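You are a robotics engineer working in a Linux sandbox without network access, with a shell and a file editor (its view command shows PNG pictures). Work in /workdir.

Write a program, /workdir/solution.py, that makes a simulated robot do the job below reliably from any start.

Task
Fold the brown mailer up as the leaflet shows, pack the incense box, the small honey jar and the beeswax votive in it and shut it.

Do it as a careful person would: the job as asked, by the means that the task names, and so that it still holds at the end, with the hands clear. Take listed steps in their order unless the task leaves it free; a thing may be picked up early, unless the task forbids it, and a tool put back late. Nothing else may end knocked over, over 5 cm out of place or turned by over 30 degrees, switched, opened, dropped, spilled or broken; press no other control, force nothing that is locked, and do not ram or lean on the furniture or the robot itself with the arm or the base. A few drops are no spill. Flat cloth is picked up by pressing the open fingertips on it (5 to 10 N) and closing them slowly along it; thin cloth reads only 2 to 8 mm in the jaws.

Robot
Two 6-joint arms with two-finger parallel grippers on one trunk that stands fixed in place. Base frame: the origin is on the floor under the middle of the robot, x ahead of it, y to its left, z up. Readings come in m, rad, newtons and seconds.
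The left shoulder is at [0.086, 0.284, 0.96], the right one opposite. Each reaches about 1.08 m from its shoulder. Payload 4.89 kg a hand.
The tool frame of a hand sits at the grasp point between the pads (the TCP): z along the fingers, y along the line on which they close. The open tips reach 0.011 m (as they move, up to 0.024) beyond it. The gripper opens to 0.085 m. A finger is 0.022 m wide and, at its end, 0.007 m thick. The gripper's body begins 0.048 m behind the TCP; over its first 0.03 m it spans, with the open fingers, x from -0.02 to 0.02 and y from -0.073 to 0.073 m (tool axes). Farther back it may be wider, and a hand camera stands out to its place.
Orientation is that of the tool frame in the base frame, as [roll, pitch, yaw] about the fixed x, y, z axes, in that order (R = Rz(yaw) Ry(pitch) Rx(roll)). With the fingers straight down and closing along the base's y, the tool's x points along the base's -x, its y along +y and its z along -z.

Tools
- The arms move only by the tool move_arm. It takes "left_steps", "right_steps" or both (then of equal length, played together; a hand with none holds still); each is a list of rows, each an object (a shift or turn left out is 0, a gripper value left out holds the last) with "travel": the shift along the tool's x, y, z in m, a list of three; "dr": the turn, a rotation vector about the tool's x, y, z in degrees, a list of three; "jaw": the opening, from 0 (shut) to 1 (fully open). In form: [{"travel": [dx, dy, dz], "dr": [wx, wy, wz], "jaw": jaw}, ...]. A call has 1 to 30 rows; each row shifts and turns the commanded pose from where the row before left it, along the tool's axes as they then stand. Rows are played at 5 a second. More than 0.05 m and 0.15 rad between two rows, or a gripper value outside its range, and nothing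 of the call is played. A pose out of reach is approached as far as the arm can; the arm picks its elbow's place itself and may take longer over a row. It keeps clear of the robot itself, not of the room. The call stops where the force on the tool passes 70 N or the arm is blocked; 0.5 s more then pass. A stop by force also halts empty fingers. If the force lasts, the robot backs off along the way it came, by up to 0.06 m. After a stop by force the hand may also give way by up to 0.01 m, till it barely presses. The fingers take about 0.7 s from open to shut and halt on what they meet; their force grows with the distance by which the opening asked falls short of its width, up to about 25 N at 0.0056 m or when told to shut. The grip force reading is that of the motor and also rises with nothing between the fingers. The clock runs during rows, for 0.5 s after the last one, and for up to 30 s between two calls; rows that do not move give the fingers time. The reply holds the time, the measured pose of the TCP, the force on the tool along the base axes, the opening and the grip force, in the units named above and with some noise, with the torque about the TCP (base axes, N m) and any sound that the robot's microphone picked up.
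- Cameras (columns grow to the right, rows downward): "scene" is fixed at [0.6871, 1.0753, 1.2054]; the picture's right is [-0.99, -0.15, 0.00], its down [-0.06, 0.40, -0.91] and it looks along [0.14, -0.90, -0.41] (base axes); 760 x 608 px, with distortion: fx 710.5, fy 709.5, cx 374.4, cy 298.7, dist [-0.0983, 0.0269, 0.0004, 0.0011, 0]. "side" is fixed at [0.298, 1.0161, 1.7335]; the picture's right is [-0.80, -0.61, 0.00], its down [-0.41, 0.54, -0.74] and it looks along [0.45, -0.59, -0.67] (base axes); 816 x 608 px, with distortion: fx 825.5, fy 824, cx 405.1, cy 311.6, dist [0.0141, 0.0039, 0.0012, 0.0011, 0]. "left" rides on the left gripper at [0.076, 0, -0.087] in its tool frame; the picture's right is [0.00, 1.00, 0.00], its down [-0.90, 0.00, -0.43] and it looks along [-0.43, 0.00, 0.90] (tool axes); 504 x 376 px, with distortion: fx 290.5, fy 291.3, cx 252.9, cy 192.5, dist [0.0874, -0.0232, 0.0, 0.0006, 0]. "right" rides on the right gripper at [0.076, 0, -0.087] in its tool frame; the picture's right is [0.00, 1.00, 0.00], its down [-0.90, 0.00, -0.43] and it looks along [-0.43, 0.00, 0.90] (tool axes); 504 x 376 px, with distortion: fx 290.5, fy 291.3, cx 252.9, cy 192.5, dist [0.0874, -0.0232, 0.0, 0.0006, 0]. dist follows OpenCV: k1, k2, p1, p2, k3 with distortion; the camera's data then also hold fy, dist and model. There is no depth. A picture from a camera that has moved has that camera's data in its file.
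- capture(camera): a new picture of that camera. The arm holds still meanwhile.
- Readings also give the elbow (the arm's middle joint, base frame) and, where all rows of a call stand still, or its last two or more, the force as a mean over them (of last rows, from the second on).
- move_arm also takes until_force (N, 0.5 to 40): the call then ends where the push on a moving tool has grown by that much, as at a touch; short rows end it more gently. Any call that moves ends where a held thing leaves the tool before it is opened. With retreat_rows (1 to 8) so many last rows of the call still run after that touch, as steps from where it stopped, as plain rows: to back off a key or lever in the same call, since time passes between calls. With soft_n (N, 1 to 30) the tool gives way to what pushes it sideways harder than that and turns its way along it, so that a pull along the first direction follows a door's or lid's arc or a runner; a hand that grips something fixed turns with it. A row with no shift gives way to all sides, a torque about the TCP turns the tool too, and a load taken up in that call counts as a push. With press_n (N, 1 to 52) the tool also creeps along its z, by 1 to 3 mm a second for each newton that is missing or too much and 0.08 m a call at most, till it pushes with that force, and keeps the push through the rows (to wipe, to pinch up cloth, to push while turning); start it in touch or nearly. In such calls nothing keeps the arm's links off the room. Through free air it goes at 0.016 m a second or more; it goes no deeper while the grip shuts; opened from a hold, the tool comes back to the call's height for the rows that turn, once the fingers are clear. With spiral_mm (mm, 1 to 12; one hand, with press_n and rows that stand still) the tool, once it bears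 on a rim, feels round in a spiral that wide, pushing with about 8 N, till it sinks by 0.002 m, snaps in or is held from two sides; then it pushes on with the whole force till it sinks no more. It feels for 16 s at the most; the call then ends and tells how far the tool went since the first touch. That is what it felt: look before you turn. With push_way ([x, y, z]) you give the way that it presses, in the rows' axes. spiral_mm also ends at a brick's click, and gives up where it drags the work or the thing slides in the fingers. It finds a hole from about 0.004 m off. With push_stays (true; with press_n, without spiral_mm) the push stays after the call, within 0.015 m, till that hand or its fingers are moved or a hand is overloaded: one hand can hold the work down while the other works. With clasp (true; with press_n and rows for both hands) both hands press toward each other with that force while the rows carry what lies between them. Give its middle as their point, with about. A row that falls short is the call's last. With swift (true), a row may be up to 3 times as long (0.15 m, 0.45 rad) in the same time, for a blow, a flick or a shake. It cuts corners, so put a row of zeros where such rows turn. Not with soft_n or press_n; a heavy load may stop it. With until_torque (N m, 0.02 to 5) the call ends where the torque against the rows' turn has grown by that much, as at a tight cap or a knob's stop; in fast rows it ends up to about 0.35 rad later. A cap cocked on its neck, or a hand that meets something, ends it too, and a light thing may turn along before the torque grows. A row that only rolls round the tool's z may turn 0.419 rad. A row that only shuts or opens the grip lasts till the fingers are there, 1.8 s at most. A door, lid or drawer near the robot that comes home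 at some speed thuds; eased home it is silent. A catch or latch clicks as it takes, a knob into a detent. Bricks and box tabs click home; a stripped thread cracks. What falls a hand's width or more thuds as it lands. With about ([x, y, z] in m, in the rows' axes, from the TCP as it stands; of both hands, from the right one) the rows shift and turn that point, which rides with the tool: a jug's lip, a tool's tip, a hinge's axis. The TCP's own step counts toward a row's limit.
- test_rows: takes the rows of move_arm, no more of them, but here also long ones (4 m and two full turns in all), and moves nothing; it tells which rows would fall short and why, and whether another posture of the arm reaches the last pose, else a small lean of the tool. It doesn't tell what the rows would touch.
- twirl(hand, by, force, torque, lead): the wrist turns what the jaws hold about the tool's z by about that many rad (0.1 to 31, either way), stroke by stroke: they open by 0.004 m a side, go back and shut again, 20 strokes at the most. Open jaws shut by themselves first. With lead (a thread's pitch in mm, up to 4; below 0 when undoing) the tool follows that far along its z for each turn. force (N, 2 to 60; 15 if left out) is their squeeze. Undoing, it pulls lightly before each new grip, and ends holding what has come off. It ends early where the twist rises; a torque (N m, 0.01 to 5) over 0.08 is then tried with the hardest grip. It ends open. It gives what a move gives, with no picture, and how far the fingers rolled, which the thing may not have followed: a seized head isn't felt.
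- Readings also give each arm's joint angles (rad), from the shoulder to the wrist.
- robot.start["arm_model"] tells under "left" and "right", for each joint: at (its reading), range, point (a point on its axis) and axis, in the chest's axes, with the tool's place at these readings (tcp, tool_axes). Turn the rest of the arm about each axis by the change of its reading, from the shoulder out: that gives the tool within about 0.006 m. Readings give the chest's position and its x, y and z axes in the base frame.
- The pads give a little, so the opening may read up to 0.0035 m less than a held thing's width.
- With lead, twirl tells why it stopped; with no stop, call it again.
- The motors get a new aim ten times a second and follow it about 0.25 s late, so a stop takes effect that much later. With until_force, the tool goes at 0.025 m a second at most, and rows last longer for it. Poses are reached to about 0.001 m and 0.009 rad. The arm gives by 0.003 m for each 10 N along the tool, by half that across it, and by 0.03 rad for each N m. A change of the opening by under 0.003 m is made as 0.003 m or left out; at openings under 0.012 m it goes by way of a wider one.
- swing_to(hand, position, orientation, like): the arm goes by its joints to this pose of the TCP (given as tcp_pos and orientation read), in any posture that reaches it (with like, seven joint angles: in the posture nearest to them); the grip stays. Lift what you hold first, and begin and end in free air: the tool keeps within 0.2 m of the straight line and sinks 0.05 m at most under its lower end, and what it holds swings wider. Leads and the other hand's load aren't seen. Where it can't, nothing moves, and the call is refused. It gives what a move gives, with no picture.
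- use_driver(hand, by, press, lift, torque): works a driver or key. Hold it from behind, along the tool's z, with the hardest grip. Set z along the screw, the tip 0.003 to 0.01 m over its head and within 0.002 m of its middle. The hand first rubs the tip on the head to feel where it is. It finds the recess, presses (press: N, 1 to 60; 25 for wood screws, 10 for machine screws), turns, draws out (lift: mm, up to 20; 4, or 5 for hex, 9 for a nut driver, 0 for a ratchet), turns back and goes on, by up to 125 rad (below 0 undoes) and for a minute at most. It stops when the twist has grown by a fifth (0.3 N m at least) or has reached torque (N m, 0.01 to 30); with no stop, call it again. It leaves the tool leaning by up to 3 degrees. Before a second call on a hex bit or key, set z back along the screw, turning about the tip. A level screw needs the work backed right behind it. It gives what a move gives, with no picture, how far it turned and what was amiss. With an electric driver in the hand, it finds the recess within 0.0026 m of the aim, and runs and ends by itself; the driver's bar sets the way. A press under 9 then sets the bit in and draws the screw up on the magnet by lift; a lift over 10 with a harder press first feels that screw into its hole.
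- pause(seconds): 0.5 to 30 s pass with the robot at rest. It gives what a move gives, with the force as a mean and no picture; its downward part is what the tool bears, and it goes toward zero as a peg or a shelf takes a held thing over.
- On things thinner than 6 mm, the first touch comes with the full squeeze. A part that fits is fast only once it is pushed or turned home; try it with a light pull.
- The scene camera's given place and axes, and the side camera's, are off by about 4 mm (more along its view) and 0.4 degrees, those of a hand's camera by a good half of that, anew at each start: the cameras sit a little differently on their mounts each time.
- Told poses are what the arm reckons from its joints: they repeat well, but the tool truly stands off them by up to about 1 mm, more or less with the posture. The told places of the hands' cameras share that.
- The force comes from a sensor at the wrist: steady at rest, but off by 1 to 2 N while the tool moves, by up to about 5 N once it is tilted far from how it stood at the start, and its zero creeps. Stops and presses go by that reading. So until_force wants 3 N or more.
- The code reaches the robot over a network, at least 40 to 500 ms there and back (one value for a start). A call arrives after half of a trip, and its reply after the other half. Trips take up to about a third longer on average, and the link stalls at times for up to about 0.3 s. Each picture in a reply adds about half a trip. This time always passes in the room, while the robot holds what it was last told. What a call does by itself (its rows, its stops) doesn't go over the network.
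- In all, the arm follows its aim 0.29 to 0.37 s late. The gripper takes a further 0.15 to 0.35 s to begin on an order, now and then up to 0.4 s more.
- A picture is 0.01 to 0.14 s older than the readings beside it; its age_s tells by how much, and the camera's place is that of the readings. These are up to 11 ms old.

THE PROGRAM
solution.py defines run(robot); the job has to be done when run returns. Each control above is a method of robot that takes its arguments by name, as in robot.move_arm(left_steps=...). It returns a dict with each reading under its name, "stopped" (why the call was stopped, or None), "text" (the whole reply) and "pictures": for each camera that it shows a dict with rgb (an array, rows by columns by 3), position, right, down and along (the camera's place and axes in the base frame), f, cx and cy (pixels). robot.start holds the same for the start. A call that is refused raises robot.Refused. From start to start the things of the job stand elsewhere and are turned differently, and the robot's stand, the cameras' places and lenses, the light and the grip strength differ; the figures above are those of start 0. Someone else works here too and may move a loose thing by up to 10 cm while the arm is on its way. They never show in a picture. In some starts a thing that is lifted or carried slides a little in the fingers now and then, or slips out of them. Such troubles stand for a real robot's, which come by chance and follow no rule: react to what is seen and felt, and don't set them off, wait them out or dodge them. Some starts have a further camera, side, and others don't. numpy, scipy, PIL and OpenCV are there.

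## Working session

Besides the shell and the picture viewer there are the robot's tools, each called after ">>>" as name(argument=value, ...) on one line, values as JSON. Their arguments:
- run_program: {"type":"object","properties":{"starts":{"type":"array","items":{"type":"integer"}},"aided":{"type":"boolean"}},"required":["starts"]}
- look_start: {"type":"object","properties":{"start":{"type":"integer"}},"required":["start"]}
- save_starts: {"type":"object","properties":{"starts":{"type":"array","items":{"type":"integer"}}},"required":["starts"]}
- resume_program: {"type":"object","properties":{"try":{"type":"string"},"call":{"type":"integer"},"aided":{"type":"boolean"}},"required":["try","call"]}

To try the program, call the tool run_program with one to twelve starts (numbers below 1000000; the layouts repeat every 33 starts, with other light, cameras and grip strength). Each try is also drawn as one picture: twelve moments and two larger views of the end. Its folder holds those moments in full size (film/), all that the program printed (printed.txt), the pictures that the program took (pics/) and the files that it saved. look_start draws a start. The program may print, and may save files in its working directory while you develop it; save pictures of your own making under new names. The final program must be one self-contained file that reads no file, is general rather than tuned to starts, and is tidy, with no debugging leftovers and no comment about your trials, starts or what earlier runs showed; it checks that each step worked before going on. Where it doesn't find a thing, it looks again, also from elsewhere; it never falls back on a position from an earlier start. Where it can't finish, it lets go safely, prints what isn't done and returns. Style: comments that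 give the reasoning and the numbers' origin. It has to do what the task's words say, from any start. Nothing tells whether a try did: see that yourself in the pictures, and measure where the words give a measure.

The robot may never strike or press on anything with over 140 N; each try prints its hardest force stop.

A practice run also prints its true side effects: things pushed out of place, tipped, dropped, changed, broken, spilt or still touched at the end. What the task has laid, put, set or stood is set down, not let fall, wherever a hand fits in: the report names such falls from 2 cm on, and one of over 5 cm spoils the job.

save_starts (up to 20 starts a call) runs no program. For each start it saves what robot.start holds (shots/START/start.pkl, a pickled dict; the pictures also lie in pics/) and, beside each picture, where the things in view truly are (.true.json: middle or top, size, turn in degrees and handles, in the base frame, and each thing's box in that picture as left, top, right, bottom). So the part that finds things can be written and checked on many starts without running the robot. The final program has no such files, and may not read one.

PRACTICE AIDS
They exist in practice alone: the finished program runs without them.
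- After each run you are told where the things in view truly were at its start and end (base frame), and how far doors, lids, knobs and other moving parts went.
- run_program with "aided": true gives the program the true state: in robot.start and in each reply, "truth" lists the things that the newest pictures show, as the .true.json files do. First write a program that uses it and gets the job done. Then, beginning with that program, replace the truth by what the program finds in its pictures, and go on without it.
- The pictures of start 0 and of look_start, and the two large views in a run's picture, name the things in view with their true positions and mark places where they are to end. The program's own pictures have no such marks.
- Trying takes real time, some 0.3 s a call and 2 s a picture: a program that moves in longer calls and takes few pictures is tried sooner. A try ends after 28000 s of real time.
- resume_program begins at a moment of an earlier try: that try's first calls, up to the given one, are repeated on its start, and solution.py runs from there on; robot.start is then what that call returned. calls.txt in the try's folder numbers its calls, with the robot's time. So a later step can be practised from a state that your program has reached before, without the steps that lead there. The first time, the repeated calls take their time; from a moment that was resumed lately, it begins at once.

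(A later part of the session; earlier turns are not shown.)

```bash
cd /workdir && sed -n 380,725p dev/job.py
```

```text
                self.note(f"retry: {name} moved")
                self.goods[name] = seen
        for _ in range(12):
            names = [n for n in GOODS if self.swept(self.foot(n), radius_of(n) + 12)]
            if not names:
                return
            name = min(names, key=lambda n: self.goods[n]["x"])
            if not self.attempt(self.park, name, lambda spots: self.swept(spots, radius_of(name) + 30)):
                self.find_again(name)
        raise Trouble(f"the goods couldn't be moved out of the way: {self.trouble}")

    def pack(self, name, side):
        """One go at standing the thing in its slot; the tray is filled toward the given side, along the mailer's x."""
        P, inside = self.place, self.in_tray(name)
        here, slot = P.local(self.foot(name)), P.at([side * SLOTS[name][0], SLOTS[name][1], CARD])
        hand = self.hand_for(self.foot(name))
        plan = self.plan_grasp(name, hand, packing=True)
        if inside and not plan:
            if not self.slide(name, P.at([here[0] * 0.2, 4, CARD])):
                raise Trouble(f"the {name} can't be reached in the tray")
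        elif not plan or not inside and abs(here[0]) < 200:
            self.park(name, lambda spots: abs(spots[:, 1] - self.lane) < 260)
        elif self.grasp(name, plan):
            self.note(f"pack {name} {plan}")
            foot = self.foot(name)
            if inside:
                way = [foot + Z * 14, slot + Z * 14, slot]
            else:
                # The hand passes the upright lid's wing on its outside, rises there and crosses the side wall.
                wide, over = self.side_of(hand) * 245, Z * (WALL + 15)
                way = [foot, P.at([wide, here[1], 0]) if abs(here[0]) < 245 else foot, P.at([wide, 0, 0])]
                way = [*(np.array(way) + self.carrying_height(name, way)), way[-1] + Z * CARD + over, slot + over, slot]
            self.carry(name, plan, way, P.yaw - 90)
            if name == INCENSE:
                self.push_to_end(hand, side)
            self.find_again(name)
            self.packed.add(name)

    def push_to_end(self, hand, side):
        """The knuckles don't fit beside the end wall, so shut fingers push the incense box the rest of the way."""
        R = leaning(-Y, PACKING_LEAN)
        tips = [(np.array([side * x, SLOTS[INCENSE][1], z]) - R[:, 2] * tip_reach(0), R, 0.0)
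                for x, z in ((14, 60), (14, 60), (14, 12), (-29, 12), (-22, 12), (-22, 70))]
        self.arms.move({hand: self.place.path(tips[:2])})
        self.arms.move({hand: self.place.path(tips[2:4])}, step=6, until_force=6)
        self.note("pushed", hand)
        self.arms.move({hand: self.place.path(tips[4:])}, step=15)


# ---------------------------------------------------------------- the job
FLATTEN = 162.0


class Job(Packer):
    def until(self, done, action, choices=None, tries=3):
        """Do the action and look, again and again till done() holds."""
        self.trouble = "it didn't stay as it was put"
        for _ in range(tries):
            self.attempt(action)
            self.look(choices)
            if done():
                return
            self.note("again")
        raise Trouble(self.trouble)

    def lay_lid_forward(self):
        """Bring the flat blank to the lane and turn its lid out over the table's edge."""
        def way():
            start, turn = self.place.at(PIVOT + Z * CARD), wrap(90 - self.mailer["yaw"])
            return start, np.array([self.edge + (175 if abs(turn) < 50 else 130), self.lane, start[2]]), turn

        def near(x, y, yaw):
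            start, to, turn = way()
            return all(abs(np.r_[(to - start)[:2], turn]) < (x, y, yaw))

        def bring():
            start, to, _ = way()
            hand = self.hand_for(start) if abs(start[1] - self.lane) > 45 else self.hands[0]
            felt = self.drag({hand: [(start, DOWN), (start + (to - start) * 1.12, DOWN)]}, 14)
            self.mailer.update(x=self.mailer["x"] + to[0] - start[0], y=self.mailer["y"] + to[1] - start[1], z=felt - CARD)

        def swivel():
            self.clear_room()
            if not near(80, 60, 360):
                return bring()
            start, to, turn = way()
            stroke = np.clip(turn * 1.25, -70, 70)
            steps = [(start + (to - start) * k, rot(Z, stroke * (k - 0.5))) for k in np.linspace(0, 1, 2 + int(abs(stroke) / 5))]
            self.drag({h: [(middle + R @ Y * SIGN[h] * 120, R @ DOWN) for middle, R in steps] for h in HANDS}, 14)
            yaw = self.mailer["yaw"] + stroke / 1.3
            self.mailer.update(zip("xy", to - rot(Z, yaw) @ PIVOT), yaw=yaw)

        self.until(lambda: near(70, 45, 360), bring, tries=5)
        self.until(lambda: self.cameras["left"].mount.any(), self.calibrate)
        self.until(lambda: near(7, 15, 3), swivel, tries=12)

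    def move_by_flap(self, x, within=11):
        """Take the upright tuck flap from above and slide the mailer till its front faces the robot, that far on the table."""
        arms, hand, goal = self.arms, self.hands[0], Place(self.edge + x, self.lane, -90, self.table)
        misses = []

        def there():
            return abs(wrap(goal.yaw - self.place.yaw)) < 3 and all(abs(self.place.origin - goal.origin)[:2] < (within, 15))

        def flap(state):
            R, t = panel_frames(state)["tuck flap"]
            return R @ [0, HALF_WIDTH + WALL + LID + 34, 0] + t

        def slide():
            P, turn = self.place, wrap(goal.yaw - self.place.yaw)
            # The creases give before the base follows, so what is missing near the goal is added to the flap's way.
            if np.linalg.norm(goal.origin - P.origin) < 30:
                misses.append(goal.origin - P.origin)
            after = {**self.mailer, "x": goal.origin[0], "y": self.lane, "yaw": goal.yaw}
            if not self.locked:
                after["back wall"] = 88.0
            start, end = P.at(flap(self.mailer)), goal.at(flap(after)) + sum(misses)
            paths = [[(start + (end - start) * k, rot(Z, P.yaw + t * k + roll) @ DOWN) for k in np.linspace(0, 1, 2 + int(abs(t) / 15))]
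                     for roll in (0, 180) for t in (turn, turn - np.sign(turn) * 360) if abs(t) < 200]
            path = min(paths, key=lambda path: max(abs(joints_for(hand, *pose)[5]) for pose in path))
            self.aside(other(hand))
            self.travel({hand: (*path[0], 85.0)})
            self.pinch(hand)
            arms.move({hand: path}, step=20)
            arms.move({hand: [(*path[-1], gap) for gap in (20, 60, 60)]})
            self.mailer = after

        if not there():
            self.until(there, slide, tries=5)

    def pinch(self, hand, thickness=CARD):
        self.arms.move({hand: [(*self.arms.goal[hand], min(gap, self.arms.gap[hand])) for gap in (40, 15, 0, 0, 0)]})
        self.note("pinch", hand)
        if abs(self.arms.opening(hand) - thickness) > 1.5 + thickness / 10:
            raise Trouble("the card isn't between the fingers")

    def stroke(self, hand, end, there, back, arrive=True):
        """Come up along the fingers, sweep through the knots `there`, dwell, ease off through `back` and draw away."""
        arms = self.arms
        there, back = (self.place.path(sweep(end, knots)) for knots in (there, [there[-1], *back]))
        before, after = ((p - R[:, 2] * 20, R, 0.0) for p, R, _ in (there[0], back[-1]))
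        if arrive:
            self.travel({hand: (before[0] - X * 10, *before[1:])}, 100)
        arms.move({hand: [before, *there]}, step=25)
        for _ in range(6):
            if (short := arms.pose(hand)[0][2] - there[-1][0][2]) < 0.7 or arms.force(hand)[2] > 45:
                break
            arms.shift(hand, -Z * min(short + 1, 4))
        arms.rest(hand, rows=4)
        self.note("bent", *HANDS)
        arms.move({hand: [*back, after]}, step=30)

    def raise_long_wall(self, end):
        which, (pusher, holder) = "back" if end > 0 else "front", self.hands
        ears = [f"{side} {which} ear" for side in HANDS]

        def bend():
            s = self.side_of(holder)
            R, x = leaning(self.place.R @ X * s, 36), s * (55 if end > 0 else 60)
            self.aside(pusher)
            self.press({holder: (touching(self.place.at([s * 140, -24 if end > 0 else 8, CARD]), R, -Z), R, 0.0)}, 32)
            over, back = [on_wall(125, x), on_wall(FLATTEN, x, 51)], [on_wall(125, x), on_wall(72, x)]
            self.mailer[which + " wall"] = 94.0
            if end > 0:
                self.stroke(pusher, end, [*(under_edge(f, 218, 30, x) for f in (-3, 15, 30)), (55, 200, 11, 30, x), (132, 198, 9, 85, x)],
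                            [(52, 200, 12, 22, x)])
                self.stroke(pusher, end, [on_wall(55, x), *over], back, arrive=False)
            else:
                self.stroke(pusher, end, [*(under_edge(f, WALL, 42, x) for f in (-8, 17, 42)), on_wall(77, x), *over], back)
            self.arms.shift(pusher, -X * 40)
            self.lift(holder)

        self.clear_room()
        self.mailer.update(dict.fromkeys(ears, -40.0))
        self.until(lambda: self.fold(which + " wall") > 86, bend, {which + " wall": (0, 40, 70, 94), **dict.fromkeys(ears, (0, -40))})

    def hold_base(self, hand):
        R = rot(Y, 12) @ rot(X, 10) @ aim(-Z, -X)
        self.press({hand: self.world(hand, [(touching(np.array([40.0, 0, CARD]), R, -Z), R, 0.0)])[0]}, 20)

    def fold_ears(self, hand):
        ears = {1: f"{hand} back ear", -1: f"{hand} front ear"}

        def bend():
            self.aside(hand)
            self.hold_base(other(hand))
            for end, away in ((1, np.array([45.0, 15, 15])), (-1, np.array([0.0, -25, 15]))):
                there = [ear_pose(end, fold) for fold in np.linspace(-60, 155, 15)]
                back = [ear_pose(end, fold) for fold in (130, 110, 90, 70)]
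                self.approach(hand, (there[0][0] + away, there[0][1], 0.0), 110)
                self.play(hand, there + there[-1:] * 3, step=25)
                self.note("ear", *HANDS)
                self.play(hand, back + [(back[-1][0] + [60, -5 * end, 25], back[-1][1], 0.0)])
            self.aside(hand)

        self.clear_room()
        self.move_by_flap(25)
        self.until(lambda: min(map(self.fold, ears.values())) > 68, bend, dict.fromkeys(ears.values(), (-40, 20, 84)))

    def fold_side(self, hand):
        arms, holder = self.arms, other(hand)
        astride, R, _ = roll_pose(90, 180, 180)
        parts = [f"{hand} {part}" for part in ("outer wall", "wall top", "inner wall")]

        def hold():
            if not self.locked:
                return self.hold_base(holder)
            # On the base the knuckles would land on the finished wall, so that wall is gripped instead.
            self.approach(holder, (astride + Z * 35, R, 30.0))
            self.play(holder, [(astride + Z * 4, R, 30.0)], until_force=6)
            self.pinch(holder, WALL_TOP + CARD)
            arms.shift(holder, -Z * 2)

        def roll():
            self.aside(hand)
            hold()
            there = [side_pose(f, 0) for f in np.linspace(-4, 90, 10)] + [side_pose(90, f) for f in np.linspace(15, 105, 7)]
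            back = [side_pose(*f) for f in ((90, 80), (88, 55), (65, 50), (38, 45))]
            self.approach(hand, (there[0][0] - Y * 25, there[0][1], 0.0), 100)
            self.play(hand, there + there[-1:] * 3, step=25)
            self.note("side over", *HANDS)
            self.play(hand, back + [(back[-1][0] + [25, -25, 10], back[-1][1], 0.0)])
            there = [roll_pose(f, 55, 80) for f in (30, 50, 70, 90)]
            self.approach(hand, there[0], 150)
            arms.clicks = 0
            self.play(hand, there + [roll_pose(90, f, f) for f in range(80, 161, 10)], step=20)
            self.note("rolled", *HANDS)
            for _ in range(3):
                self.play(hand, [(astride + Z * 3, R, 14.0)] + [(astride + Z * 4, R, 0.0)] * 3)
                self.note("pinched", hand)
                for depth in range(6, 28, 4) if arms.opening(hand) < 10.5 else ():
                    self.play(hand, [(astride - Z * depth, R, 0.0)] * 2, step=4)
                    self.note(f"down {depth}", hand)
                    if arms.clicks >= 2 or arms.force(hand)[2] > 54:
                        break
                arms.go(hand, arms.pose(hand)[0], step=8)
                if arms.clicks >= 2:
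                    self.locked.update(parts, (f"{hand} front ear", f"{hand} back ear", "back wall", "front wall"))
                    self.mailer.update(dict.fromkeys(self.locked, 90.0))
                    return self.withdraw()
                self.play(hand, [(astride, R, 24.0)] * 2)
            raise Trouble(f"the {hand} wall's tabs didn't click home")

        self.clear_room()
        self.until(lambda: parts[2] in self.locked, roll, {parts[0]: (0, 45, 90), parts[1]: (0, 45, 90)})

    def pack_all(self):
        self.move_by_flap(102, 15)
        # The tray is filled from its far end toward the jar's side, so that nothing is carried over what is in it.
        side = self.side_of(self.hand_for(self.foot(JAR)))
        for _ in range(24):
            seen = self.goods_in_view(self.goods)
            self.goods.update({name: seen[name] for name in self.packed & seen.keys()})
            name = next((n for n in GOODS if n not in self.packed or not self.stowed(n)), None)
            if name is None:
                return
            self.packed.discard(name)
            if not self.attempt(self.pack, name, side):
                self.find_again(name)
        raise Trouble(f"the {name} couldn't be packed: {self.trouble}")

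    def fold_wing(self, hand):
        holder, wing = other(hand), f"{hand} lid wing"

        def bend():
            self.aside(hand)
            p, R, _ = flap_pose(0, 0, -11, 25)
            self.approach(holder, (p + Z * 40, R, 60.0))
            self.play(holder, [(p, R, 60.0)], until_force=5)
            self.pinch(holder)
            there = [wing_pose(f) for f in np.linspace(-10, 168, 15)]
            back = [wing_pose(f) for f in (140, 120, 100, 80, 72)]
            self.approach(hand, (there[0][0] + [20, 15, 15], there[0][1], 0.0), 170)
            self.play(hand, there + there[-1:] * 3, step=25)
            self.note("wing over", *HANDS)
            self.play(hand, back + [(back[-1][0] + [50, 0, 20], back[-1][1], 0.0)])
            self.aside(hand)
            self.play(holder, [(p, R, 30.0), (p, R, 40.0), (p + Z * 90, R, 40.0)])

        self.until(lambda: self.fold(wing) > 84, bend, {wing: (0, 45, 90)})

    def hold_tray(self):
        self.aside(self.hands[0])
        self.press({self.hands[1]: self.world(self.hands[1], [wall_top_pose()])[0]}, 22)

    def bend_flap(self):
        hand, holder = self.hands

        def bend():
            now = np.array([self.fold("lid"), self.fold("tuck flap")])
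            self.hold_tray()
            self.approach(hand, flap_pose(*now, 52, 0, 60.0))
            self.play(hand, [flap_pose(*now, 22, 0, 60.0)])
            self.pinch(hand)
            # The lid is leant back meanwhile: with the hand level, the forearm's end would meet the table's edge.
            self.play(hand, [flap_pose(*f, 22, 0) for f in [*np.linspace(now, (-32, 114), 15), *[(-32, 114)] * 3]])
            self.note("flap bent", *HANDS)
            self.play(hand, [flap_pose(*f, 22, 0) for f in np.linspace((-32, 114), (0, 62), 8)])
            self.play(hand, [flap_pose(0, 62, 22, 0, gap) for gap in (20, 40, 40)] + [flap_pose(0, 62, 70, 0, 40)])
            self.lift(holder)

        self.until(lambda: self.fold("tuck flap") > 48, bend, {"tuck flap": (0, 30, 60)})

    def shut(self):
        hand = self.hands[0]

        def tuck():
            now = self.fold("lid")
            self.hold_tray()
            start = np.clip(now + 4, 40, 48)
            behind = [behind_pose(lid, np.interp(lid, [0, 40], [14, 25]), 72, -13) for lid in np.linspace(min(now, 50) - 9, start, 6)]
            self.approach(hand, behind[0])
            self.play(hand, behind, step=15)
            self.note("wings in", *HANDS)
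            self.play(hand, [astride_pose(*f) for f in np.linspace((start, 58, 25, 35), (50, 126, 30, 30), 7)], step=8, turn=5)
            self.note("astride", *HANDS)
            self.play(hand, [astride_pose(lid, 126, 30, 30) for lid in (58, 66)], step=8, turn=5)
            self.note("flap in", *HANDS)
            self.play(hand, [behind_pose(67, 30, 50, 25)] * 2
                      + [behind_pose(lid, d, 50, 15) for lid, d in ((74, 27), (81, 24), (90, 22), (97, 22), (97, 22))], step=5)
            self.note("home", *HANDS)
            self.lift(*HANDS)
            self.mailer["tuck flap"] = 88.0

        def down():
            # Seen from above, the side walls hide the lid's last 12 degrees; seen from low beside the box they don't.
            self.travel({h: (self.place.origin + [0, SIGN[h] * 200, 190], leaning(Y * SIGN[h], 30), 85.0) for h in HANDS})
            state = locate_mailer(self.glance(*HANDS), self.mailer, {}, {"lid": (70, 80, 90)})
            self.note(f"low look {state and state['lid']}")
            self.aside(*HANDS)
            return state is not None and state["lid"] > 84

        self.until(lambda: self.fold("lid") > 65 and down(), tuck, {"lid": (0, 30, 48, 70, 90), "tuck flap": (56, 88)})

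    def steps(self):
        first, second = (lambda: self.hands[0]), (lambda: self.hands[1])
        return [("find", self.find_things), ("clear", self.clear_room), ("lay", self.lay_lid_forward),
                ("back", lambda: self.raise_long_wall(1)), ("turn", lambda: self.move_by_flap(25, 9)),
                ("front", lambda: self.raise_long_wall(-1)),
                ("ears1", lambda: self.fold_ears(second())), ("ears2", lambda: self.fold_ears(first())),
                ("side1", lambda: self.fold_side(first())), ("side2", lambda: self.fold_side(second())),
                ("pack", self.pack_all), *((h + " wing", lambda h=h: self.fold_wing(h)) for h in HANDS),
                ("flap", self.bend_flap), ("shut", self.shut)]

    def note(self, tag, *hands):
        pass
```

```bash
cd /workdir && cat dev/poses.py dev/dbg.py
```

```text
# ---------------------------------------------------------------- poses of the hands, in the mailer's frame
DOWN, ACROSS = aim(-Z, Y), aim(-Z, -Y)
LID_CREASE = np.array([0, HALF_WIDTH, WALL + CARD / 2])


def leaning(toward, degrees, roll=0.0):
    """A hand that points down, its back end leant toward a level direction; unrolled, its camera is on that side."""
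    axis = np.cross(Z, toward)
    return rot(axis, degrees) @ aim(-Z, -axis) @ rot(Z, roll)


def mirror(s, poses):
    """Poses for the mailer's +x side, taken to the side s."""
    flip = np.array([s, 1.0, 1.0])
    return [(p * flip, R * flip[:, None] * [1, s, 1], *gap) for p, R, *gap in poses]


def under_edge(fold, length, slope, x, bite=13.0):
    """The knot at which a panel's free edge lies on the fingers' upper side, `bite` from their tips."""
    d = slope - fold
    return fold, length - bite * cosd(d) + 11 * sind(d), CARD / 2 + bite * sind(d) + 11 * cosd(d), slope, x


def on_wall(fold, x, radius=54.0):
    slope = min(88.0, fold - 35.0)
    return fold, radius - 11 * sind(fold - slope), CARD / 2 + 10.5 * cosd(fold - slope), slope, x


def sweep(end, knots, step=7.0):
    """Poses of shut fingers that push the back (end = 1) or front (end = -1) wall round its crease.

    Each knot holds the wall's angle, the tips' distance from the crease along the wall and off its mid-plane, the
    slope of the hand, counted like the angle, and the tips' x.
    """
    hinge, flat, axis, poses = np.array([0, end * HALF_WIDTH, CARD / 2]), end * Y, end * X, []
    for a, b in zip(knots, knots[1:]):
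        count = int(np.ceil(max(abs(b[0] - a[0]) / step, 1)))
        for fold, radius, off, slope, x in np.linspace(a, b, count + 1)[int(bool(poses)):]:
            R = aim(-(rot(axis, slope) @ flat), axis)
            poses.append((hinge + X * x + rot(axis, fold) @ (flat * radius - Z * off) - R[:, 2] * tip_reach(0), R, 0.0))
    return poses


def ear_pose(end, fold):
    """Shut fingers low on the back (end = 1) or front (end = -1) ear."""
    k = (fold + 15) / 163
    R = leaning(heading(45 - 90 * k), 38, 45) if end > 0 else leaning(heading(70 * k - 70), 38, 90)
    along, out = heading(-end * fold), heading(end * (90 - fold))
    return touching(np.array([EAR_HINGE, end * HALF_WIDTH, 14]) + along * 38 + out * CARD / 2, R, -out), R, 0.0


def on_inner_wall(outer, top, distance):
    """A point on the inner wall's outside, that far from its crease, and the normal there."""
    R, t = panel_frames({"right outer wall": outer, "right wall top": top / 2, "right inner wall": top / 2})["right inner wall"]
    return R @ [HALF_LENGTH + WALL + WALL_TOP + distance, 0, -CARD / 2] + t, -R[:, 2]


FINGERS = np.array([[sx * x, sy * y, -back] for back in range(0, 38, 2) for sx in (-1, 1) for sy in (-1, 1)
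                    for x, y in ((11, 7), (7.5, 13 if back > 7 else 7))])


def side_pose(outer, top):
    """Shut fingers that come from the front, under the inner wall's edge at first and then on its face."""
    fold = outer + top
    point, out = on_inner_wall(outer, top, 42)
    R = leaning(heading(np.interp(fold, [15, 90], [-90, -55])), np.interp(fold, [15, 90, 195], [48, 55, 25]))
    inward = Y * np.interp(fold, [15, 90], [-46, -30])
    points = FINGERS @ R.T + inward
    lead = np.max(points[points[:, 1] > -49] @ -out)
    return point + inward + out * lead - R[:, 2] * tip_reach(0), R, 0.0


def roll_pose(outer, top, astride):
    """Open fingers, one on the inner wall, set as they must be to have the other on the outer wall at top = astride."""
    down = np.interp(astride, [110, 150], [37, 47])
    across = np.array([HALF_LENGTH + CARD / 2 + 1, 0, WALL + CARD / 2 - down]) - on_inner_wall(90, astride, down)[0]
    gap = np.linalg.norm(across)
    R = aim(np.cross(-across, Y), -across) @ rot(Y, -12)
    return on_inner_wall(outer, top, down)[0] + across / 2 - R[:, 2] * tip_reach(gap), R, gap


def flap_crease(lid):
    return LID_CREASE + rot(X, lid) @ Z * LID


def flap_pose(lid, flap, tips, x, gap=0.0):
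    """Fingers on both faces of the tuck flap, their tips that far short of its crease."""
    turn = rot(X, lid + flap)
    return flap_crease(lid) + X * x + turn @ Z * (tips + tip_reach(CARD)), turn @ ACROSS, gap


def wing_pose(fold):
    """Shut fingers on the outside of the upright lid's wing."""
    R = leaning(heading(25 - 75 * fold / 165), 50, 90)
    along, out = heading(-fold), heading(90 - fold)
    return touching(LID_CREASE + X * WING_HINGE + Z * 58 + along * 40 + out * CARD / 2, R, -out), R, 0.0


def wall_top_pose():
    """Spread fingertips on the outer edge of the side wall's top, where the lid and its wing pass them by."""
    R = leaning(X, 20)
    return np.array([HALF_LENGTH + 4.5, 0, WALL + CARD - 1]) - R[:, 2] * tip_reach(70), R, 70.0


def behind_pose(lid, on_lid, gap, lean):
    """Open fingers, leaning that much toward the front, the rear tip on the lid's outside."""
    R = rot(X, lean) @ ACROSS
    return flap_crease(lid) + rot(X, lid) @ [0, CARD / 2, -on_lid] + R @ [0, gap / 2, -tip_reach(gap)], R, gap


def astride_pose(lid, flap, on_lid, on_flap):
    """Open fingers over the flap's crease, one tip on the lid and one on the flap, each that far from the crease."""
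    rear = flap_crease(lid) + rot(X, lid) @ [0, CARD / 2, -on_lid]
    front = flap_crease(lid) + rot(X, lid + flap) @ [0, CARD / 2, on_flap]
    gap = np.linalg.norm(front - rear)
    R = aim(np.cross(X, front - rear), front - rear)
    return (rear + front) / 2 - R[:, 2] * tip_reach(gap), R, gap


GRIP_HEIGHT = {INCENSE: 17.0, VOTIVE: 22.0, JAR: 29.0}


def grasp_pose(name, foot, toward, lean, width):
    """The hand on a thing that stands at `foot`, its back end leant toward that heading."""
    R = leaning(heading(toward), lean)
    return foot + Z * GRIP_HEIGHT[name] + R[:, 2] * (8 - tip_reach(width)), R


def hand_outline(gap):
    """Points on the fingers, the knuckles, the body and the camera, in the tool frame."""
    t = tip_reach(gap)
    pairs = [(x, gap / 2 + y, t - back) for x in (-11, 0, 11) for y, back in ((0, 0), (7, 0), (13, 8), (13, 35), (31, 42))]
    pairs += [(-20, 73, -60), (20, 73, -60), (0, 40, -100), (40, 0, -100), (-55, 20, -85), (66, 16, -84), (99, 16, -84), (99, 16, -116)]
    return np.array([(x, s * y, z) for x, y, z in pairs for s in (-1, 1)])


def distance_to_path(points, path):
    """How far level points lie from a chain of straight pieces."""
    points, path = np.asarray(points, float)[..., None, :2], np.asarray(path, float)[:, :2]
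    along = path[1:] - path[:-1]
    share = (((points - path[:-1]) * along).sum(-1) / ((along ** 2).sum(-1) + 1e-9)).clip(0, 1)
    return np.linalg.norm(points - path[:-1] - share[..., None] * along, axis=-1).min(-1)


# ---------------------------------------------------------------- practice only
import traceback, pickle
np.set_printoptions(precision=1, suppress=True, linewidth=200)
_LOG = []; _REC = []; KNOWN = {}; TRUE = {}
def log(*a):
    _LOG.append(' '.join(str(x) for x in a))
    open('log.txt', 'w').write('\n'.join(_LOG) + '\n')
DEBUG = log
def _note(self, stopped):
    extra = [l for l in self.read['text'].split('\n') if not l.startswith(('clock', 'left_', 'right_', 'chest', 'left joints', 'right joints', 'stops so', 'stopped'))]
    if extra: log('   text:', self.read['clock'], extra)
    if stopped and 'as much as was asked' not in stopped: log('   STOP:', self.read['clock'], stopped.replace('; the commanded pose is now the measured one', ''), [f.name for f in traceback.extract_stack()[-6:-2]])
Arms.note = _note
class Counted:
    def __init__(s, r, n=0): s.r = r; s.n = n; s.start = r.start; s.Refused = r.Refused; s.job = None
    def __getattr__(s, k):
        f = getattr(s.r, k)
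        def g(**kw):
            s.n += 1; o = f(**kw)
            TRUE.update({t['name'].replace('brown mailer ', ''): t for t in o.get('truth', [])})
            if k == 'capture' and s.job and kw['camera'] in HANDS:
                h = kw['camera']; pic = dict(o['pictures'][h]); pic.pop('rgb'); a = s.job.arms
                if 'truth' in o: a.read['truth'] = o['truth']
                _REC.append((s.n, h, pic, (*a.pose(h), a.opening(h)), dict(TRUE), dict(s.job.mailer), s.job.cameras[h].mount.copy()))
                pickle.dump(_REC, open('rec.pkl', 'wb'))
            return o
        return g
def things(a): return {t['name'].replace('brown mailer ', ''): t for t in a.read.get('truth', [])}
def short(n): return n.replace('left ', 'L').replace('right ', 'R').replace(' wall', '').replace('lid ', '').replace('front ear', 'fe').replace('back ear', 'be').replace('wall ', '').replace('tuck ', '')
def true_angles(T):
    A = {n: t['now'] for n, t in T.items() if 'now' in t}
    m = T.get('brown mailer')
    if m:
        for n, t in T.items():
            if n.endswith(' ear'):
                w = n.split()[1] + ' wall'; ax = np.array(t['axis']) @ rot(Z, m['yaw'])
                if abs(ax[2]) > 0.05: ax = ax * np.sign(ax[2]); A.setdefault(w, np.degrees(np.arctan2(ax[2], ax[1] * (1 if w[0] == 'b' else -1))))
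    return A
_SHOWN = {}
def _jnote(self, tag, *hands):
    a = self.arms; T = things(a); m = TRUE.get('brown mailer'); A = true_angles(T); KNOWN.update(A); M = self.mailer
    s = f"{tag} #{a.robot.n} t={a.read['clock']:.0f} "
    if tag.startswith(('look', 'found', 'calib')):
        s += f"({M['x']:.0f},{M['y']:.0f},{M['yaw']:.0f}) "
        if m: s += f"err({M['x'] - m['centre'][0] * 1000:.1f},{M['y'] - m['centre'][1] * 1000:.1f},{wrap(M['yaw'] - m['yaw']):.1f}) "
        if not tag.startswith('look'): s += f"z={M['z']:.1f} edge={self.edge:.0f} " + ' '.join(str(c.mount) for c in self.cameras.values())
        s += ' '.join(f"{short(n)}={M[n]:.0f}/{KNOWN.get(n, 0):.0f}" for n in PANELS if n in M and (abs(M[n] - KNOWN.get(n, 0)) > 4 or abs(_SHOWN.get(n, 0) - KNOWN.get(n, 0)) > 3))
        _SHOWN.update(KNOWN)
    else:
        if m and (np.hypot(M['x'] - m['centre'][0] * 1000, M['y'] - m['centre'][1] * 1000) > 2.5 or m['tilt']): s += f"box off({m['centre'][0] * 1000 - M['x']:.0f},{m['centre'][1] * 1000 - M['y']:.0f},{wrap(m['yaw'] - M['yaw']):.0f}) tilt {m['tilt']} "
        s += ' '.join(f"{short(n)}={v:.0f}" for n, v in sorted(A.items()) if abs(v - _SHOWN.get(n, 0)) >= 3)
    for n, t in TRUE.items():
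        for g in GOODS:
            if g in n and m:
                c = np.array(t['centre']) * 1000
                if tag.startswith('look') and g in _DROPPED and (t['tilt'] or np.abs(_SHOWN.get(g + 'w', 0) - c).max() > 3):
                    s += f" TRUE {g[:3]} {Place(m['centre'][0] * 1000, m['centre'][1] * 1000, m['yaw']).local(c).round()} yaw {wrap(t['yaw'] - m['yaw']):.0f} tilt {t['tilt']}"; _SHOWN[g + 'w'] = c
                if g in self.goods and (tag.startswith(('found', 'refound', 'slip')) or tag.startswith(f'close look at {g}')):
                    e = np.array([self.goods[g]['x'], self.goods[g]['y']]) - c[:2]
                    if np.hypot(*e) > 4 or g in tag or t['tilt']: s += f" {g[:3]} err{e} tilt {t['tilt']}"
                if g in self.goods and 'x' in M and self.in_tray(g) and tag.startswith(('refound', 'pushed')):
                    l = Place(m['centre'][0] * 1000, m['centre'][1] * 1000, m['yaw']).local(c).round()
                    if np.abs(_SHOWN.get(g, 0) - l).max() > 2: s += f" {g[:3]} in{l} yaw {wrap(t['yaw'] - m['yaw']):.0f} tilt {t['tilt']}"; _SHOWN[g] = l
    for h in hands: s += f" | {h[0]} F{a.force(h).round().astype(int)} e{(a.pose(h)[0] - a.goal[h][0]).round().astype(int)} g{a.opening(h):.1f}"
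    log(s)
Job.note = _jnote
def _checked_travel(self, *args, _t=Job.travel, **kw):
    a = self.arms; job = self
    def move(paths, **o):
        rows = a.rows(paths, 25, 8); worst = (99,)
        for i in range(len(next(iter(rows.values())))):
            W = {}
            for h in HANDS:
                p, R, g = rows[h][i] if h in rows else (*a.goal[h], a.gap[h])
                tips, rest = coarse(g); A = arm_pts(h, p, R); W[h] = {'h': np.vstack([tips, rest])[::2] @ R.T + p, **({'arm': A[::2]} if A is not None else {})}
                if h in rows and 1 < i < len(rows[h]) - 1 and 'x' in job.mailer and p[2] < 1010:
                    for k, d in {**card_clear(W[h], job.place, job.mailer, 8), **table_clear(W[h], job.edge or 598, 4)}.items(): worst = min(worst, (round(d), h, i, len(rows[h]), k))
            d = hands_clear(*W.values())
            if d < 25: worst = min(worst, (round(d - 17), 'hands-17', i))
        if worst[0] < 3: log('   CLOSE', worst, [f.name for f in traceback.extract_stack()[-6:-3]])
        del a.move
        return a.move(paths, **o)
    a.move = move
    return _t(self, *args, **kw)
CHECK = False; INJECT = 0; _DROPPED = {}
def _carry(self, name, plan, way, toward, _c=Job.carry):
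    a = self.arms; rng = np.random.default_rng(int(a.read['clock'] * 1000))
    if _DROPPED.get(name, 0) < INJECT and len(way) > 3:
        _DROPPED[name] = _DROPPED.get(name, 0) + 1
        def move(paths, **o):
            del a.move
            hand, path = next(iter(paths.items()))
            rows = a.rows({hand: path + [(path[-1][0] - Z * 30, path[-1][1])]}, 15)[hand]
            high = [i for i, r in enumerate(rows) if r[0][2] > self.table + 70]; k = rng.choice(high)
            a.move({hand: rows[k::-2][::-1]}, step=31); p, R, g = rows[k]
            log(f'   INJECT drop {name} at {self.place.local(p).round()}')
            a.move({hand: [(p, R, a.opening(hand) + 3.5)] * 4 + [(p, R, g)] * 2})
            raise Slip('injected')
        a.move = move
    return _c(self, name, plan, way, toward)
Job.carry = _carry
def save_state(j, name):
    return dict(step=name, call=j.robot.n, mailer=dict(j.mailer), goods={k: dict(v) for k, v in j.goods.items()}, edge=j.edge, lane=j.lane, locked=list(j.locked), packed=list(j.packed),
                cams={h: (c.mount.tolist(), c.table_colour.tolist()) for h, c in j.cameras.items()}, gap=dict(j.arms.gap))
def restore(j, st):
    j.mailer, j.goods, j.edge, j.lane = st['mailer'], st['goods'], st['edge'], st['lane']; j.robot.n = st['call']; j.locked = set(st.get('locked', [])); j.packed = set(st.get('packed', []))
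    for h, (m, c) in st['cams'].items(): j.cameras[h].mount, j.cameras[h].table_colour = np.array(m), np.array(c, np.float32)
RESUME = None; UNTIL = None
def run(robot):
    import json
    try:
        r = Counted(robot); j = r.job = Job(r); saved = []
        if CHECK: Job.travel = _checked_travel
        steps = j.steps()
        if RESUME: restore(j, RESUME); steps = steps[[n for n, _ in steps].index(RESUME['step']):]
        for name, step in steps:
            if 'x' in j.mailer: saved.append(save_state(j, name)); json.dump(saved, open('states.json', 'w'), default=float)
            if name == UNTIL: break
            log(f'=== {name} #{r.n}')
            step()
        log('=== END')
    except Exception:
        log(traceback.format_exc()[-900:])
```

```bash
cd /workdir && cat dev/see.py
```

```text
# ---------------------------------------------------------------- seeing
def _pick(image, uv, outside=0):
    """The picture's values at the nearest pixels."""
    u, v = np.rint(uv[..., 0]).astype(int), np.rint(uv[..., 1]).astype(int)
    inside = (u >= 0) & (u < image.shape[1]) & (v >= 0) & (v < image.shape[0])
    return np.where(inside, image[v.clip(0, image.shape[0] - 1), u.clip(0, image.shape[1] - 1)], outside)


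def _chroma(rgb):
    """Brightness, and red and blue against green, all as logarithms: shade changes the first alone."""
    log = np.log(cv2.GaussianBlur(rgb.astype(np.float32), (0, 0), 0.6) + 4)
    return np.dstack([log[..., 1], log[..., 0] - log[..., 1], log[..., 2] - log[..., 1]])


class Camera:
    """What is learnt about one camera: how it sits on its mount (mm and degrees) and how it renders the table."""

    def __init__(self):
        self.mount = np.zeros(6)
        self.table_colour = None


class View:
    def __init__(self, picture, camera, hand=None):
        self.camera, self.rgb = camera, picture["rgb"]
        self.position = np.array(picture["position"]) * 1000
        self.axes = Rot.from_matrix(np.column_stack([picture[k] for k in ("right", "down", "along")])).as_matrix()
        self.focal = np.array([picture["f"], picture.get("fy", picture["f"])])
        self.centre = np.array([picture["cx"], picture["cy"]])
        self.dist = picture.get("dist", np.zeros(5))
        self.chroma = _chroma(self.rgb)
        self.free = np.ones(self.rgb.shape[:2], np.uint8)
        if hand is not None:
            self._mask_fingers(*hand)
        if camera.table_colour is None:
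            camera.table_colour = self._commonest_colour()
        self._classify(camera.table_colour)

    def project(self, points, mount=None):
        mount = self.camera.mount if mount is None else mount
        q = ((points - self.position) @ self.axes - mount[:3]) @ Rot.from_rotvec(mount[3:], degrees=True).as_matrix()
        # Points far outside the picture are drawn in to where the lens model still holds.
        xy = q[..., :2] / np.maximum(q[..., 2], np.hypot(q[..., 0], q[..., 1]) / 1.3 + 1e-9)[..., None]
        x, y = xy[..., 0], xy[..., 1]
        k1, k2, p1, p2, k3 = self.dist
        r2 = x * x + y * y
        s = 1 + r2 * (k1 + r2 * (k2 + r2 * k3))
        return np.stack([x * s + 2 * p1 * x * y + p2 * (r2 + 2 * x * x),
                         y * s + p1 * (r2 + 2 * y * y) + 2 * p2 * x * y], -1) * self.focal + self.centre

    def _mask_fingers(self, p, R, gap):
        t, g = tip_reach(gap), gap / 2
        for s in (-1, 1):
            for sections in (((13, g - 2, g + 12, t + 2), (13, g - 2, g + 17, t - 38)),
                             ((13, g - 2, g + 17, t - 34), (21, g - 2, g + 34, t - 45), (20, g / 2, 74, -62))):
                corners = [(sx * x, s * y, z) for x, y0, y1, z in sections for sx in (-1, 1) for y in (y0, y1)]
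                uv = self.project(np.array(corners) @ R.T + p, np.zeros(6))
                cv2.fillConvexPoly(self.free, cv2.convexHull(np.rint(uv).astype(np.int32)), 0)
        self.free = cv2.erode(self.free, np.ones((7, 7), np.uint8))

    def _commonest_colour(self):
        """The table fills the space before the robot, and of what lies there the brown card alone is about as large."""
        uv = self.project(grid(np.arange(620, 1000, 5), np.arange(-300, 300, 5), USUAL_TABLE))
        uv = np.rint(uv[_pick(self.free, uv) > 0]).astype(int)
        colours = self.chroma[uv[:, 1], uv[:, 0]]
        colours = colours[(colours[:, 0] > np.log(40)) & (colours[:, 1] - colours[:, 2] < 0.15)]
        if len(colours) < 100:
            raise Trouble("no table is in view")
        alike = np.linalg.norm(colours[::20, None, 1:] - colours[:, 1:], axis=2) < 0.06
        return np.median(colours[alike[alike.sum(1).argmax()]], 0)

    def _classify(self, colour):
        off = self.chroma - colour
        like = (off[..., 0] > -0.8) & (abs(off[..., 1]) < 0.2) & (abs(off[..., 2]) < 0.09) & (self.free > 0)
        # Sheen and shade drift over the table, so each pixel is compared with the table round it.
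        weight = cv2.GaussianBlur(like.astype(np.float32), (0, 0), 18)[..., None]
        near = off - cv2.GaussianBlur(off * like[..., None], (0, 0), 18) / (weight + 0.01)
        dark, red, blue = np.minimum(near[..., 0], 0), near[..., 1], near[..., 2]
        self.strange = np.sqrt((dark / 0.75) ** 2 + (red / np.where(red > 0, 0.24, 0.45)) ** 2 + (blue / 0.12) ** 2) - 1
        self.table = (self.strange < 0) & (self.free > 0)
        # Against the table, brown card has more red and less blue; the floor boards are redder still.
        self.card = (red > 0.35) & (blue < -0.15) & (abs(red + blue - 0.25) < 0.19) & (self.free > 0)
        self.warmth, self.hue = red - blue - 0.42, near

    def on_card(self, mask):
        """The same view with the card inside that mask counted as bare background, like the table."""
        view, (bright, red, blue) = copy(self), self.hue.transpose(2, 0, 1)
        usual = np.median(np.append((red + blue)[mask & self.card], 0.25))
        foreign = 4 * np.maximum.reduce([usual - 0.11 + 0.07 * np.minimum(bright, 0) - red - blue, 0.36 - red, bright - 0.45])
        view.strange = np.where(mask, np.minimum(self.strange, foreign), self.strange).astype(np.float32)
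        view.table = (view.strange < 0) & (self.free > 0)
        return view


def carve(views, points, thing):
    """For each point: -1 if any view shows the table through it, else +1 if one shows `thing(view)` there, else 0."""
    empty, filled = np.zeros((2, *points.shape[:-1]), bool)
    for view in views:
        uv = view.project(points)
        empty |= _pick(view.table, uv, False)
        filled |= _pick(thing(view), uv, False)
    return np.where(empty, -1, filled).astype(np.float32)


def grid(xs, ys, z):
    return np.stack(np.meshgrid(xs, ys, [z], indexing="ij"), -1)[:, :, 0]


def _subdivided(outline, step=10.0):
    outline = np.array(outline, float)
    return np.vstack([np.linspace(a, b, int(np.ceil(np.linalg.norm(b - a) / step)), endpoint=False)
                      for a, b in zip(outline, np.roll(outline, -1, 0))])


def _prism(outline, low, high):
    return np.array([np.column_stack([outline, np.full(len(outline), z)]) for z in (low, high)])


SLABS = {name: _prism(_subdivided(panel[3]), -CARD / 2, CARD / 2) for name, panel in PANELS.items()}


def mailer_shape(state):
    """The mailer as prisms in the base frame; state holds x, y, z, yaw and the folds' angles."""
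    place = Place(state["x"], state["y"], state["yaw"], state["z"])
    return [place.at(SLABS[name] @ R.T + t) for name, (R, t) in panel_frames(state).items()]


def silhouette(view, prisms, scale=1):
    mask = np.zeros(np.multiply(view.free.shape, scale), np.uint8)
    for prism in prisms:
        low, high = np.rint(((view.project(prism) + 0.5) * scale - 0.5) * 16).astype(np.int32)
        for face in (low, high):
            cv2.fillPoly(mask, [face], 1, shift=4)
        for quad in np.stack([low, high, np.roll(high, 1, 0), np.roll(low, 1, 0)], 1):
            cv2.fillConvexPoly(mask, quad, 1, shift=4)
    return mask


def _edge_samples(prisms):
    """Points along the prisms' edges, each as two corners' numbers and the share of the second."""
    rows, first = [], 0
    for prism in prisms:
        n, i = prism.shape[1], np.arange(prism.shape[1])
        for face in (first, first + n):
            rows += [np.column_stack([face + i, face + (i + 1) % n, np.full(n, k)]) for k in (0.25, 0.75)]
        if (height := np.linalg.norm(prism[1, 0] - prism[0, 0])) > 10:
            rows += [np.column_stack([first + i, first + n + i, np.full(n, k)]) for k in np.arange(3, height - 2, 4) / height]
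        first += 2 * n
    rows = np.vstack(rows)
    return rows[:, 0].astype(int), rows[:, 1].astype(int), rows[:, 2:]


def _corners(prisms):
    return np.vstack([prism.reshape(-1, 3) for prism in prisms])


def _find_edges(view, prisms, samples, reach, signed, telling):
    """Look across the silhouette for the step from the thing to the table.

    Gives the samples' numbers, the outward normals and the steps' places in the picture, and how many samples could
    have had a step: those that have a pixel of `telling` outside them.
    """
    a, b, k = samples
    uv = view.project(_corners(prisms))
    at, along = uv[a] * (1 - k) + uv[b] * k, uv[b] - uv[a]
    length = np.linalg.norm(along, axis=1, keepdims=True)
    normal = along[:, ::-1] * [1, -1] / (length + 1e-9)
    mask = silhouette(view, prisms, 3)

    def covered(by):
        return _pick(mask, (at + normal * by + 0.5) * 3 - 0.5, 1) > 0
    normal *= np.where(covered(0.9), -1, 1)[:, None]
    chosen = np.flatnonzero(~covered(0.9) & ~covered(2.5) & ~covered(4) & covered(-1) & covered(-2) & (length[:, 0] > 1.5))
    if not len(chosen):
        return chosen, np.zeros((0, 2)), np.zeros((0, 2)), 0
    offsets = np.arange(-reach - 3, reach + 3.1, 0.5)
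    line = at[chosen, None] + normal[chosen, None] * offsets[:, None]
    value = cv2.remap(signed, *line.astype(np.float32).transpose(2, 0, 1), cv2.INTER_LINEAR)
    table, free = _pick(view.table, line, False), _pick(view.free, line) > 0
    i = np.arange(6, len(offsets) - 7)
    step = ((value[:, i] > 0) & (value[:, i + 1] <= 0) & (value[:, i - 2] > 0) & (value[:, i - 5] > 0)
            & table[:, i + 5] & table[:, i + 7] & free[:, i - 6] & free[:, i + 7])
    best = i[np.argmin(np.where(step, abs(offsets[i]), np.inf), 1)]
    rows, found = np.arange(len(chosen)), step.any(1)
    inner, outer = value[rows, best], value[rows, best + 1]
    offset = offsets[best] + 0.5 * inner / np.where(found, inner - outer, 1)
    could = found | (free.all(1) & _pick(telling, line[:, -1], False))
    return chosen[found], normal[chosen][found], (at[chosen] + normal[chosen] * offset[:, None])[found], int(could.sum())


def fit(views, shape, state, spread, maps, calibrate=False, reaches=(12, 8, 5, 3, 3)):
    """Move the entries of `state` that `spread` names until the shape's silhouettes lie on those in the views.

    `spread` tells how far each may be off and `signed(view)` is positive on the thing. With `calibrate` the cameras'
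    mounts are fitted too. Gives the new state, the number of edge points that agree with it, and their share.
    """
    names, state = list(spread), dict(state)
    cameras = list({id(v.camera): v.camera for v in views}.values()) if calibrate else []
    # The last unknown is how far blur moves all edges outward, in pixels.
    sigma = np.r_[list(spread.values()), np.tile(MOUNT_SPREAD, len(cameras)), 0.3]
    first = np.r_[[state.setdefault(n, 0.0) for n in names], np.ravel([c.mount for c in cameras]), 0.0]
    x, samples = first.copy(), _edge_samples(shape(state))

    def apply(x):
        state.update(zip(names, x))
        for camera, mount in zip(cameras, x[len(names):-1].reshape(-1, 6)):
            camera.mount = mount
        return shape(state)

    def residuals(x, edges):
        corners, (a, b, k) = _corners(apply(x)), samples
        return np.concatenate([((view.project(corners[a[i]] * (1 - k[i]) + corners[b[i]] * k[i]) - seen) * normal).sum(1)
                               for view, (i, normal, seen, _) in zip(views, edges)]) + x[-1]

    for reach in reaches:
        prisms = apply(x)
        edges = [_find_edges(view, prisms, samples, reach, *maps(view)) for view in views]
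        r = residuals(x, edges)
        slope = np.column_stack([(residuals(x + d, edges) - r) * 100 for d in np.diag(sigma) / 100])
        u = np.zeros(len(x))
        for _ in range(8):
            # Neighbouring points err alike, so each counts as if it were good to 1.5 pixels only.
            weighted = slope.T / (1.5 ** 2 * (1 + ((r + slope @ u) / (reach / 5)) ** 2))
            u = -np.linalg.solve(weighted @ slope + np.eye(len(x)), weighted @ r + (x - first) / sigma)
        x = x + u * sigma
    agree = int((abs(residuals(x, edges)) < 1.2).sum())
    return state, agree, agree / max(sum(e[3] for e in edges), 1)


def card_maps(view):
    return view.warmth, view.table | view.card


MOUNT_SPREAD = (2.0, 2.0, 3.0, 0.25, 0.25, 0.25)
USUAL_TABLE = 750.0


def search_mailer(views, state, yaws, xs, ys):
    """The place, on a grid and among those yaws, at which the mailer best fills what may be card."""
    inner = []
    for name, (R, t) in panel_frames(state).items():
        outline = np.array(PANELS[name][3], np.float32)
        spots = grid(*(np.arange(a + 4, b, 8) for a, b in zip(outline.min(0), outline.max(0))), 0).reshape(-1, 3)
        inner.append(spots[[cv2.pointPolygonTest(outline, tuple(p[:2]), False) > 0 for p in spots]] @ R.T + t)
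    inner, cell = np.vstack(inner), xs[1] - xs[0]
    half, layers = int(300 / cell), np.rint(inner[:, 2] / 25).astype(int)
    wide = [np.arange(-half, len(v) + half) * cell + v[0] for v in (xs, ys)]
    maps = {n: carve(views, grid(*wide, state["z"] + max(25 * n, 2)), lambda v: v.card) for n in set(layers)}
    best = (-np.inf,)
    for yaw in yaws:
        cells = np.rint((inner @ rot(Z, yaw).T)[:, :2] / cell).astype(int) + half
        stamps = {n: np.zeros((2 * half + 1,) * 2, np.float32) for n in maps}
        for n, stamp in stamps.items():
            np.add.at(stamp, tuple(cells[layers == n].T), 1 / len(inner))
        # A band of bare table is wanted round the whole, or any wide brown surface would do.
        shadow = cv2.dilate((sum(stamps.values()) > 0).astype(np.uint8), np.ones((3, 3), np.uint8))
        band = cv2.dilate(shadow, np.ones((5, 5), np.uint8)) - shadow
        stamps[0] -= band * np.float32(0.5 / band.sum())
        score = sum(cv2.matchTemplate(maps[n], stamps[n], cv2.TM_CCORR) for n in maps)
        i, j = np.unravel_index(score.argmax(), score.shape)
        best = max(best, (score[i, j], xs[i], ys[j], yaw))
    return {**state, **dict(zip(("x", "y", "yaw"), best[1:]))}, best[0]


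def mismatch(views, state):
    """The pixels in which the mailer's silhouettes and the pictures contradict each other."""
    count = 0
    for view in views:
        mask = silhouette(view, mailer_shape(state)) > 0
        count += (mask & view.table).sum() + (~mask & view.card).sum() + 0.3 * (mask & ~view.card & (view.free > 0)).sum()
    return count


def locate_mailer(views, state, loose, choices):
    """The mailer's state as the views show it, starting from what it should be; None if they don't show it.

    `loose` tells how far each fold may have moved; `choices` lists the angles that some may have, the likeliest last.
    """
    state = {**state, **{name: angles[-1] for name, angles in choices.items()}}
    spread = {"x": 15, "y": 15, "yaw": 5, **loose, **dict.fromkeys(choices, 12)}
    # The top of the upright lid is so near the cameras that a few degrees of lean move it by many pixels.
    leans = (0, -8, 8) if "back wall" in spread else (0,)
    good, enough = (0.8, 0.65) if views[0].camera.mount.any() else (0.6, 0.45)
    fits = []
    for anew in (False, True):
        if anew:
            near = [np.arange(-180, 181, 6) + state[k] for k in "xy"]
            state, _ = search_mailer(views, state, state["yaw"] + np.arange(-60, 61, 4), *near)
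        for name, angles in choices.items():
            state = min(({**state, name: f} for f in angles), key=lambda s: mismatch(views, s) + 150 * (s[name] != angles[-1]))
        starts = [{**state, "back wall": state["back wall"] + lean} if lean else state for lean in leans]
        fits += [fit(views, mailer_shape, start, spread, card_maps, reaches=wide + (12, 8, 5, 3, 3))
                 for start in starts for wide in ((), (45, 30, 20))]
        found, agree, share = max(fits, key=lambda f: f[1] * f[2])
        if DEBUG and share < good: DEBUG(f"   fit {agree} {share:.2f}")
        if share > good:
            break
    return found if agree > 80 and share > enough else None


def table_edge(views, z):
    """The x of the table's near edge, which runs along y."""
    xs, steps = np.arange(450, 760, 1.0), []
    for view in views:
        uv = view.project(grid(xs, view.position[1] + np.arange(-300, 300, 5), z))
        table, bare = _pick(view.table, uv, False), _pick((view.free > 0) & ~view.table & ~view.card, uv, False)
        for on, off in zip(table.T, bare.T):
            i = np.argmax(np.convolve(on, np.ones(20), "valid") > 19)
            if i > 10 and off[i - 10:i - 3].all():
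                steps.append(xs[i])
    return float(np.median(steps)) if len(steps) > 20 else None


def _circle(diameter):
    return [heading(a)[:2] * diameter / 2 for a in range(0, 360, 15)]


INCENSE, JAR, VOTIVE = "incense box", "honey jar", "votive"
# name: (outline, height, width in the jaws)
GOODS = {INCENSE: (_subdivided([(35, 21), (-35, 21), (-35, -21), (35, -21)], 8), 26.0, 42.0),
         VOTIVE: (_circle(42), 33.0, 42.0),
         JAR: (_circle(46), 38.0, 46.0)}


def good_shape(name):
    prism = _prism(GOODS[name][0], 0, GOODS[name][1])
    return lambda s: [Place(s["x"], s["y"], s["yaw"], s["z"]).at(prism)]


def apart(a, b):
    return np.hypot(a["x"] - b["x"], a["y"] - b["y"])


def colour_match(name, views, prisms):
    """The share of the pixels in a silhouette that have that thing's colours."""
    hue = np.vstack([v.hue[(cv2.erode(silhouette(v, prisms), np.ones((3, 3), np.uint8)) & v.free) > 0] for v in views])
    if len(hue) < 30:
        return 0.0
    bright, red, blue = hue.T
    wax = (blue < -0.6) & (red + 0.65 * blue < 0.12) & (bright > -0.45)
    warm, green = red - blue > 0.75, (red < 0.3) & (blue < -0.06)
    return {INCENSE: min(2 * green.mean(), 1), VOTIVE: min(1.3 * wax.mean(), 1), JAR: min(1.3 * (warm & ~wax).mean(), 1)}[name]


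def _patches(views, hidden, xs, ys, z):
    """Places on that grid that all views show as solid, with bare background round them, the best first."""
    cell = xs[1] - xs[0]
    solid = carve(views, grid(xs, ys, z + 16), lambda v: ~v.table & ~hidden[v] & (v.free > 0))
    radius = np.linalg.norm(grid(*[np.arange(-(62 // cell), 62 // cell + 1) * cell] * 2, 0), axis=2)
    disc, ring = radius < 19, (radius > 42) & (radius < 62)
    inner, outer, middle = (cv2.filter2D(solid, -1, k / k.sum()) for k in (disc, ring, np.exp(-(radius / 22) ** 2)))
    score = np.where(inner > 0.6, inner - outer + 0.3 * middle / max(middle.max(), 0.1), 0)
    for _ in range(10):
        i, j = np.unravel_index(score.argmax(), score.shape)
        if score[i, j] < 1.0:
            return
        score[np.hypot(*np.meshgrid(xs - xs[i], ys - ys[j], indexing="ij")) < 40] = 0
        yield {"x": xs[i], "y": ys[j], "z": z}


def _guesses(views, hidden, patch):
    """(merit, name, state) for each of the goods that the patch may be: how well outline and colours agree."""
    for name in GOODS:
        shape, spread = good_shape(name), {"x": 10, "y": 10, **({"yaw": 30} if name == INCENSE else {})}
        for yaw in (0, 45, 90, 135) if name == INCENSE else (0,):
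            state = {**patch, "yaw": yaw}
            if colour_match(name, views, shape(state)) > 0.3:
                state, agree, share = fit(views, shape, state, spread, lambda v: (v.strange, ~hidden[v]), reaches=(12, 9, 6, 4, 3))
                yield share * colour_match(name, views, shape(state)) * (agree > 20), name, state


def find_goods(views, mailer, known, xs, ys):
    """The goods that stand within that grid, on the table or on the mailer; a known one's spot isn't given to another."""
    card = {v: cv2.dilate(silhouette(v, mailer_shape(mailer)), np.ones((5, 5), np.uint8)) > 0 for v in views}
    guesses = [g for patch in _patches(views, card, xs, ys, mailer["z"]) for g in _guesses(views, card, patch) if g[0] > 0.3]
    # Against the brown card the amber jar shows only part of its outline, so less agreement has to do there.
    nothing = {v.on_card(mask): np.zeros_like(mask) for v, mask in card.items()}
    for patch in _patches(list(nothing), nothing, xs, ys, mailer["z"] + CARD):
        if all(_pick(mask, v.project(np.array([patch[k] for k in "xyz"])), True) for v, mask in card.items()):
            guesses += [g for g in _guesses(list(nothing), nothing, patch) if g[0] > 0.2]
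    found = {}
    for merit, name, state in sorted(guesses, key=lambda g: -g[0]):
        others = [*found.values(), *(s for n, s in known.items() if n != name)]
        if name not in found and all(apart(state, s) > 25 for s in others):
            found[name] = {**state, "merit": merit}
    return found


DEBUG = False
```

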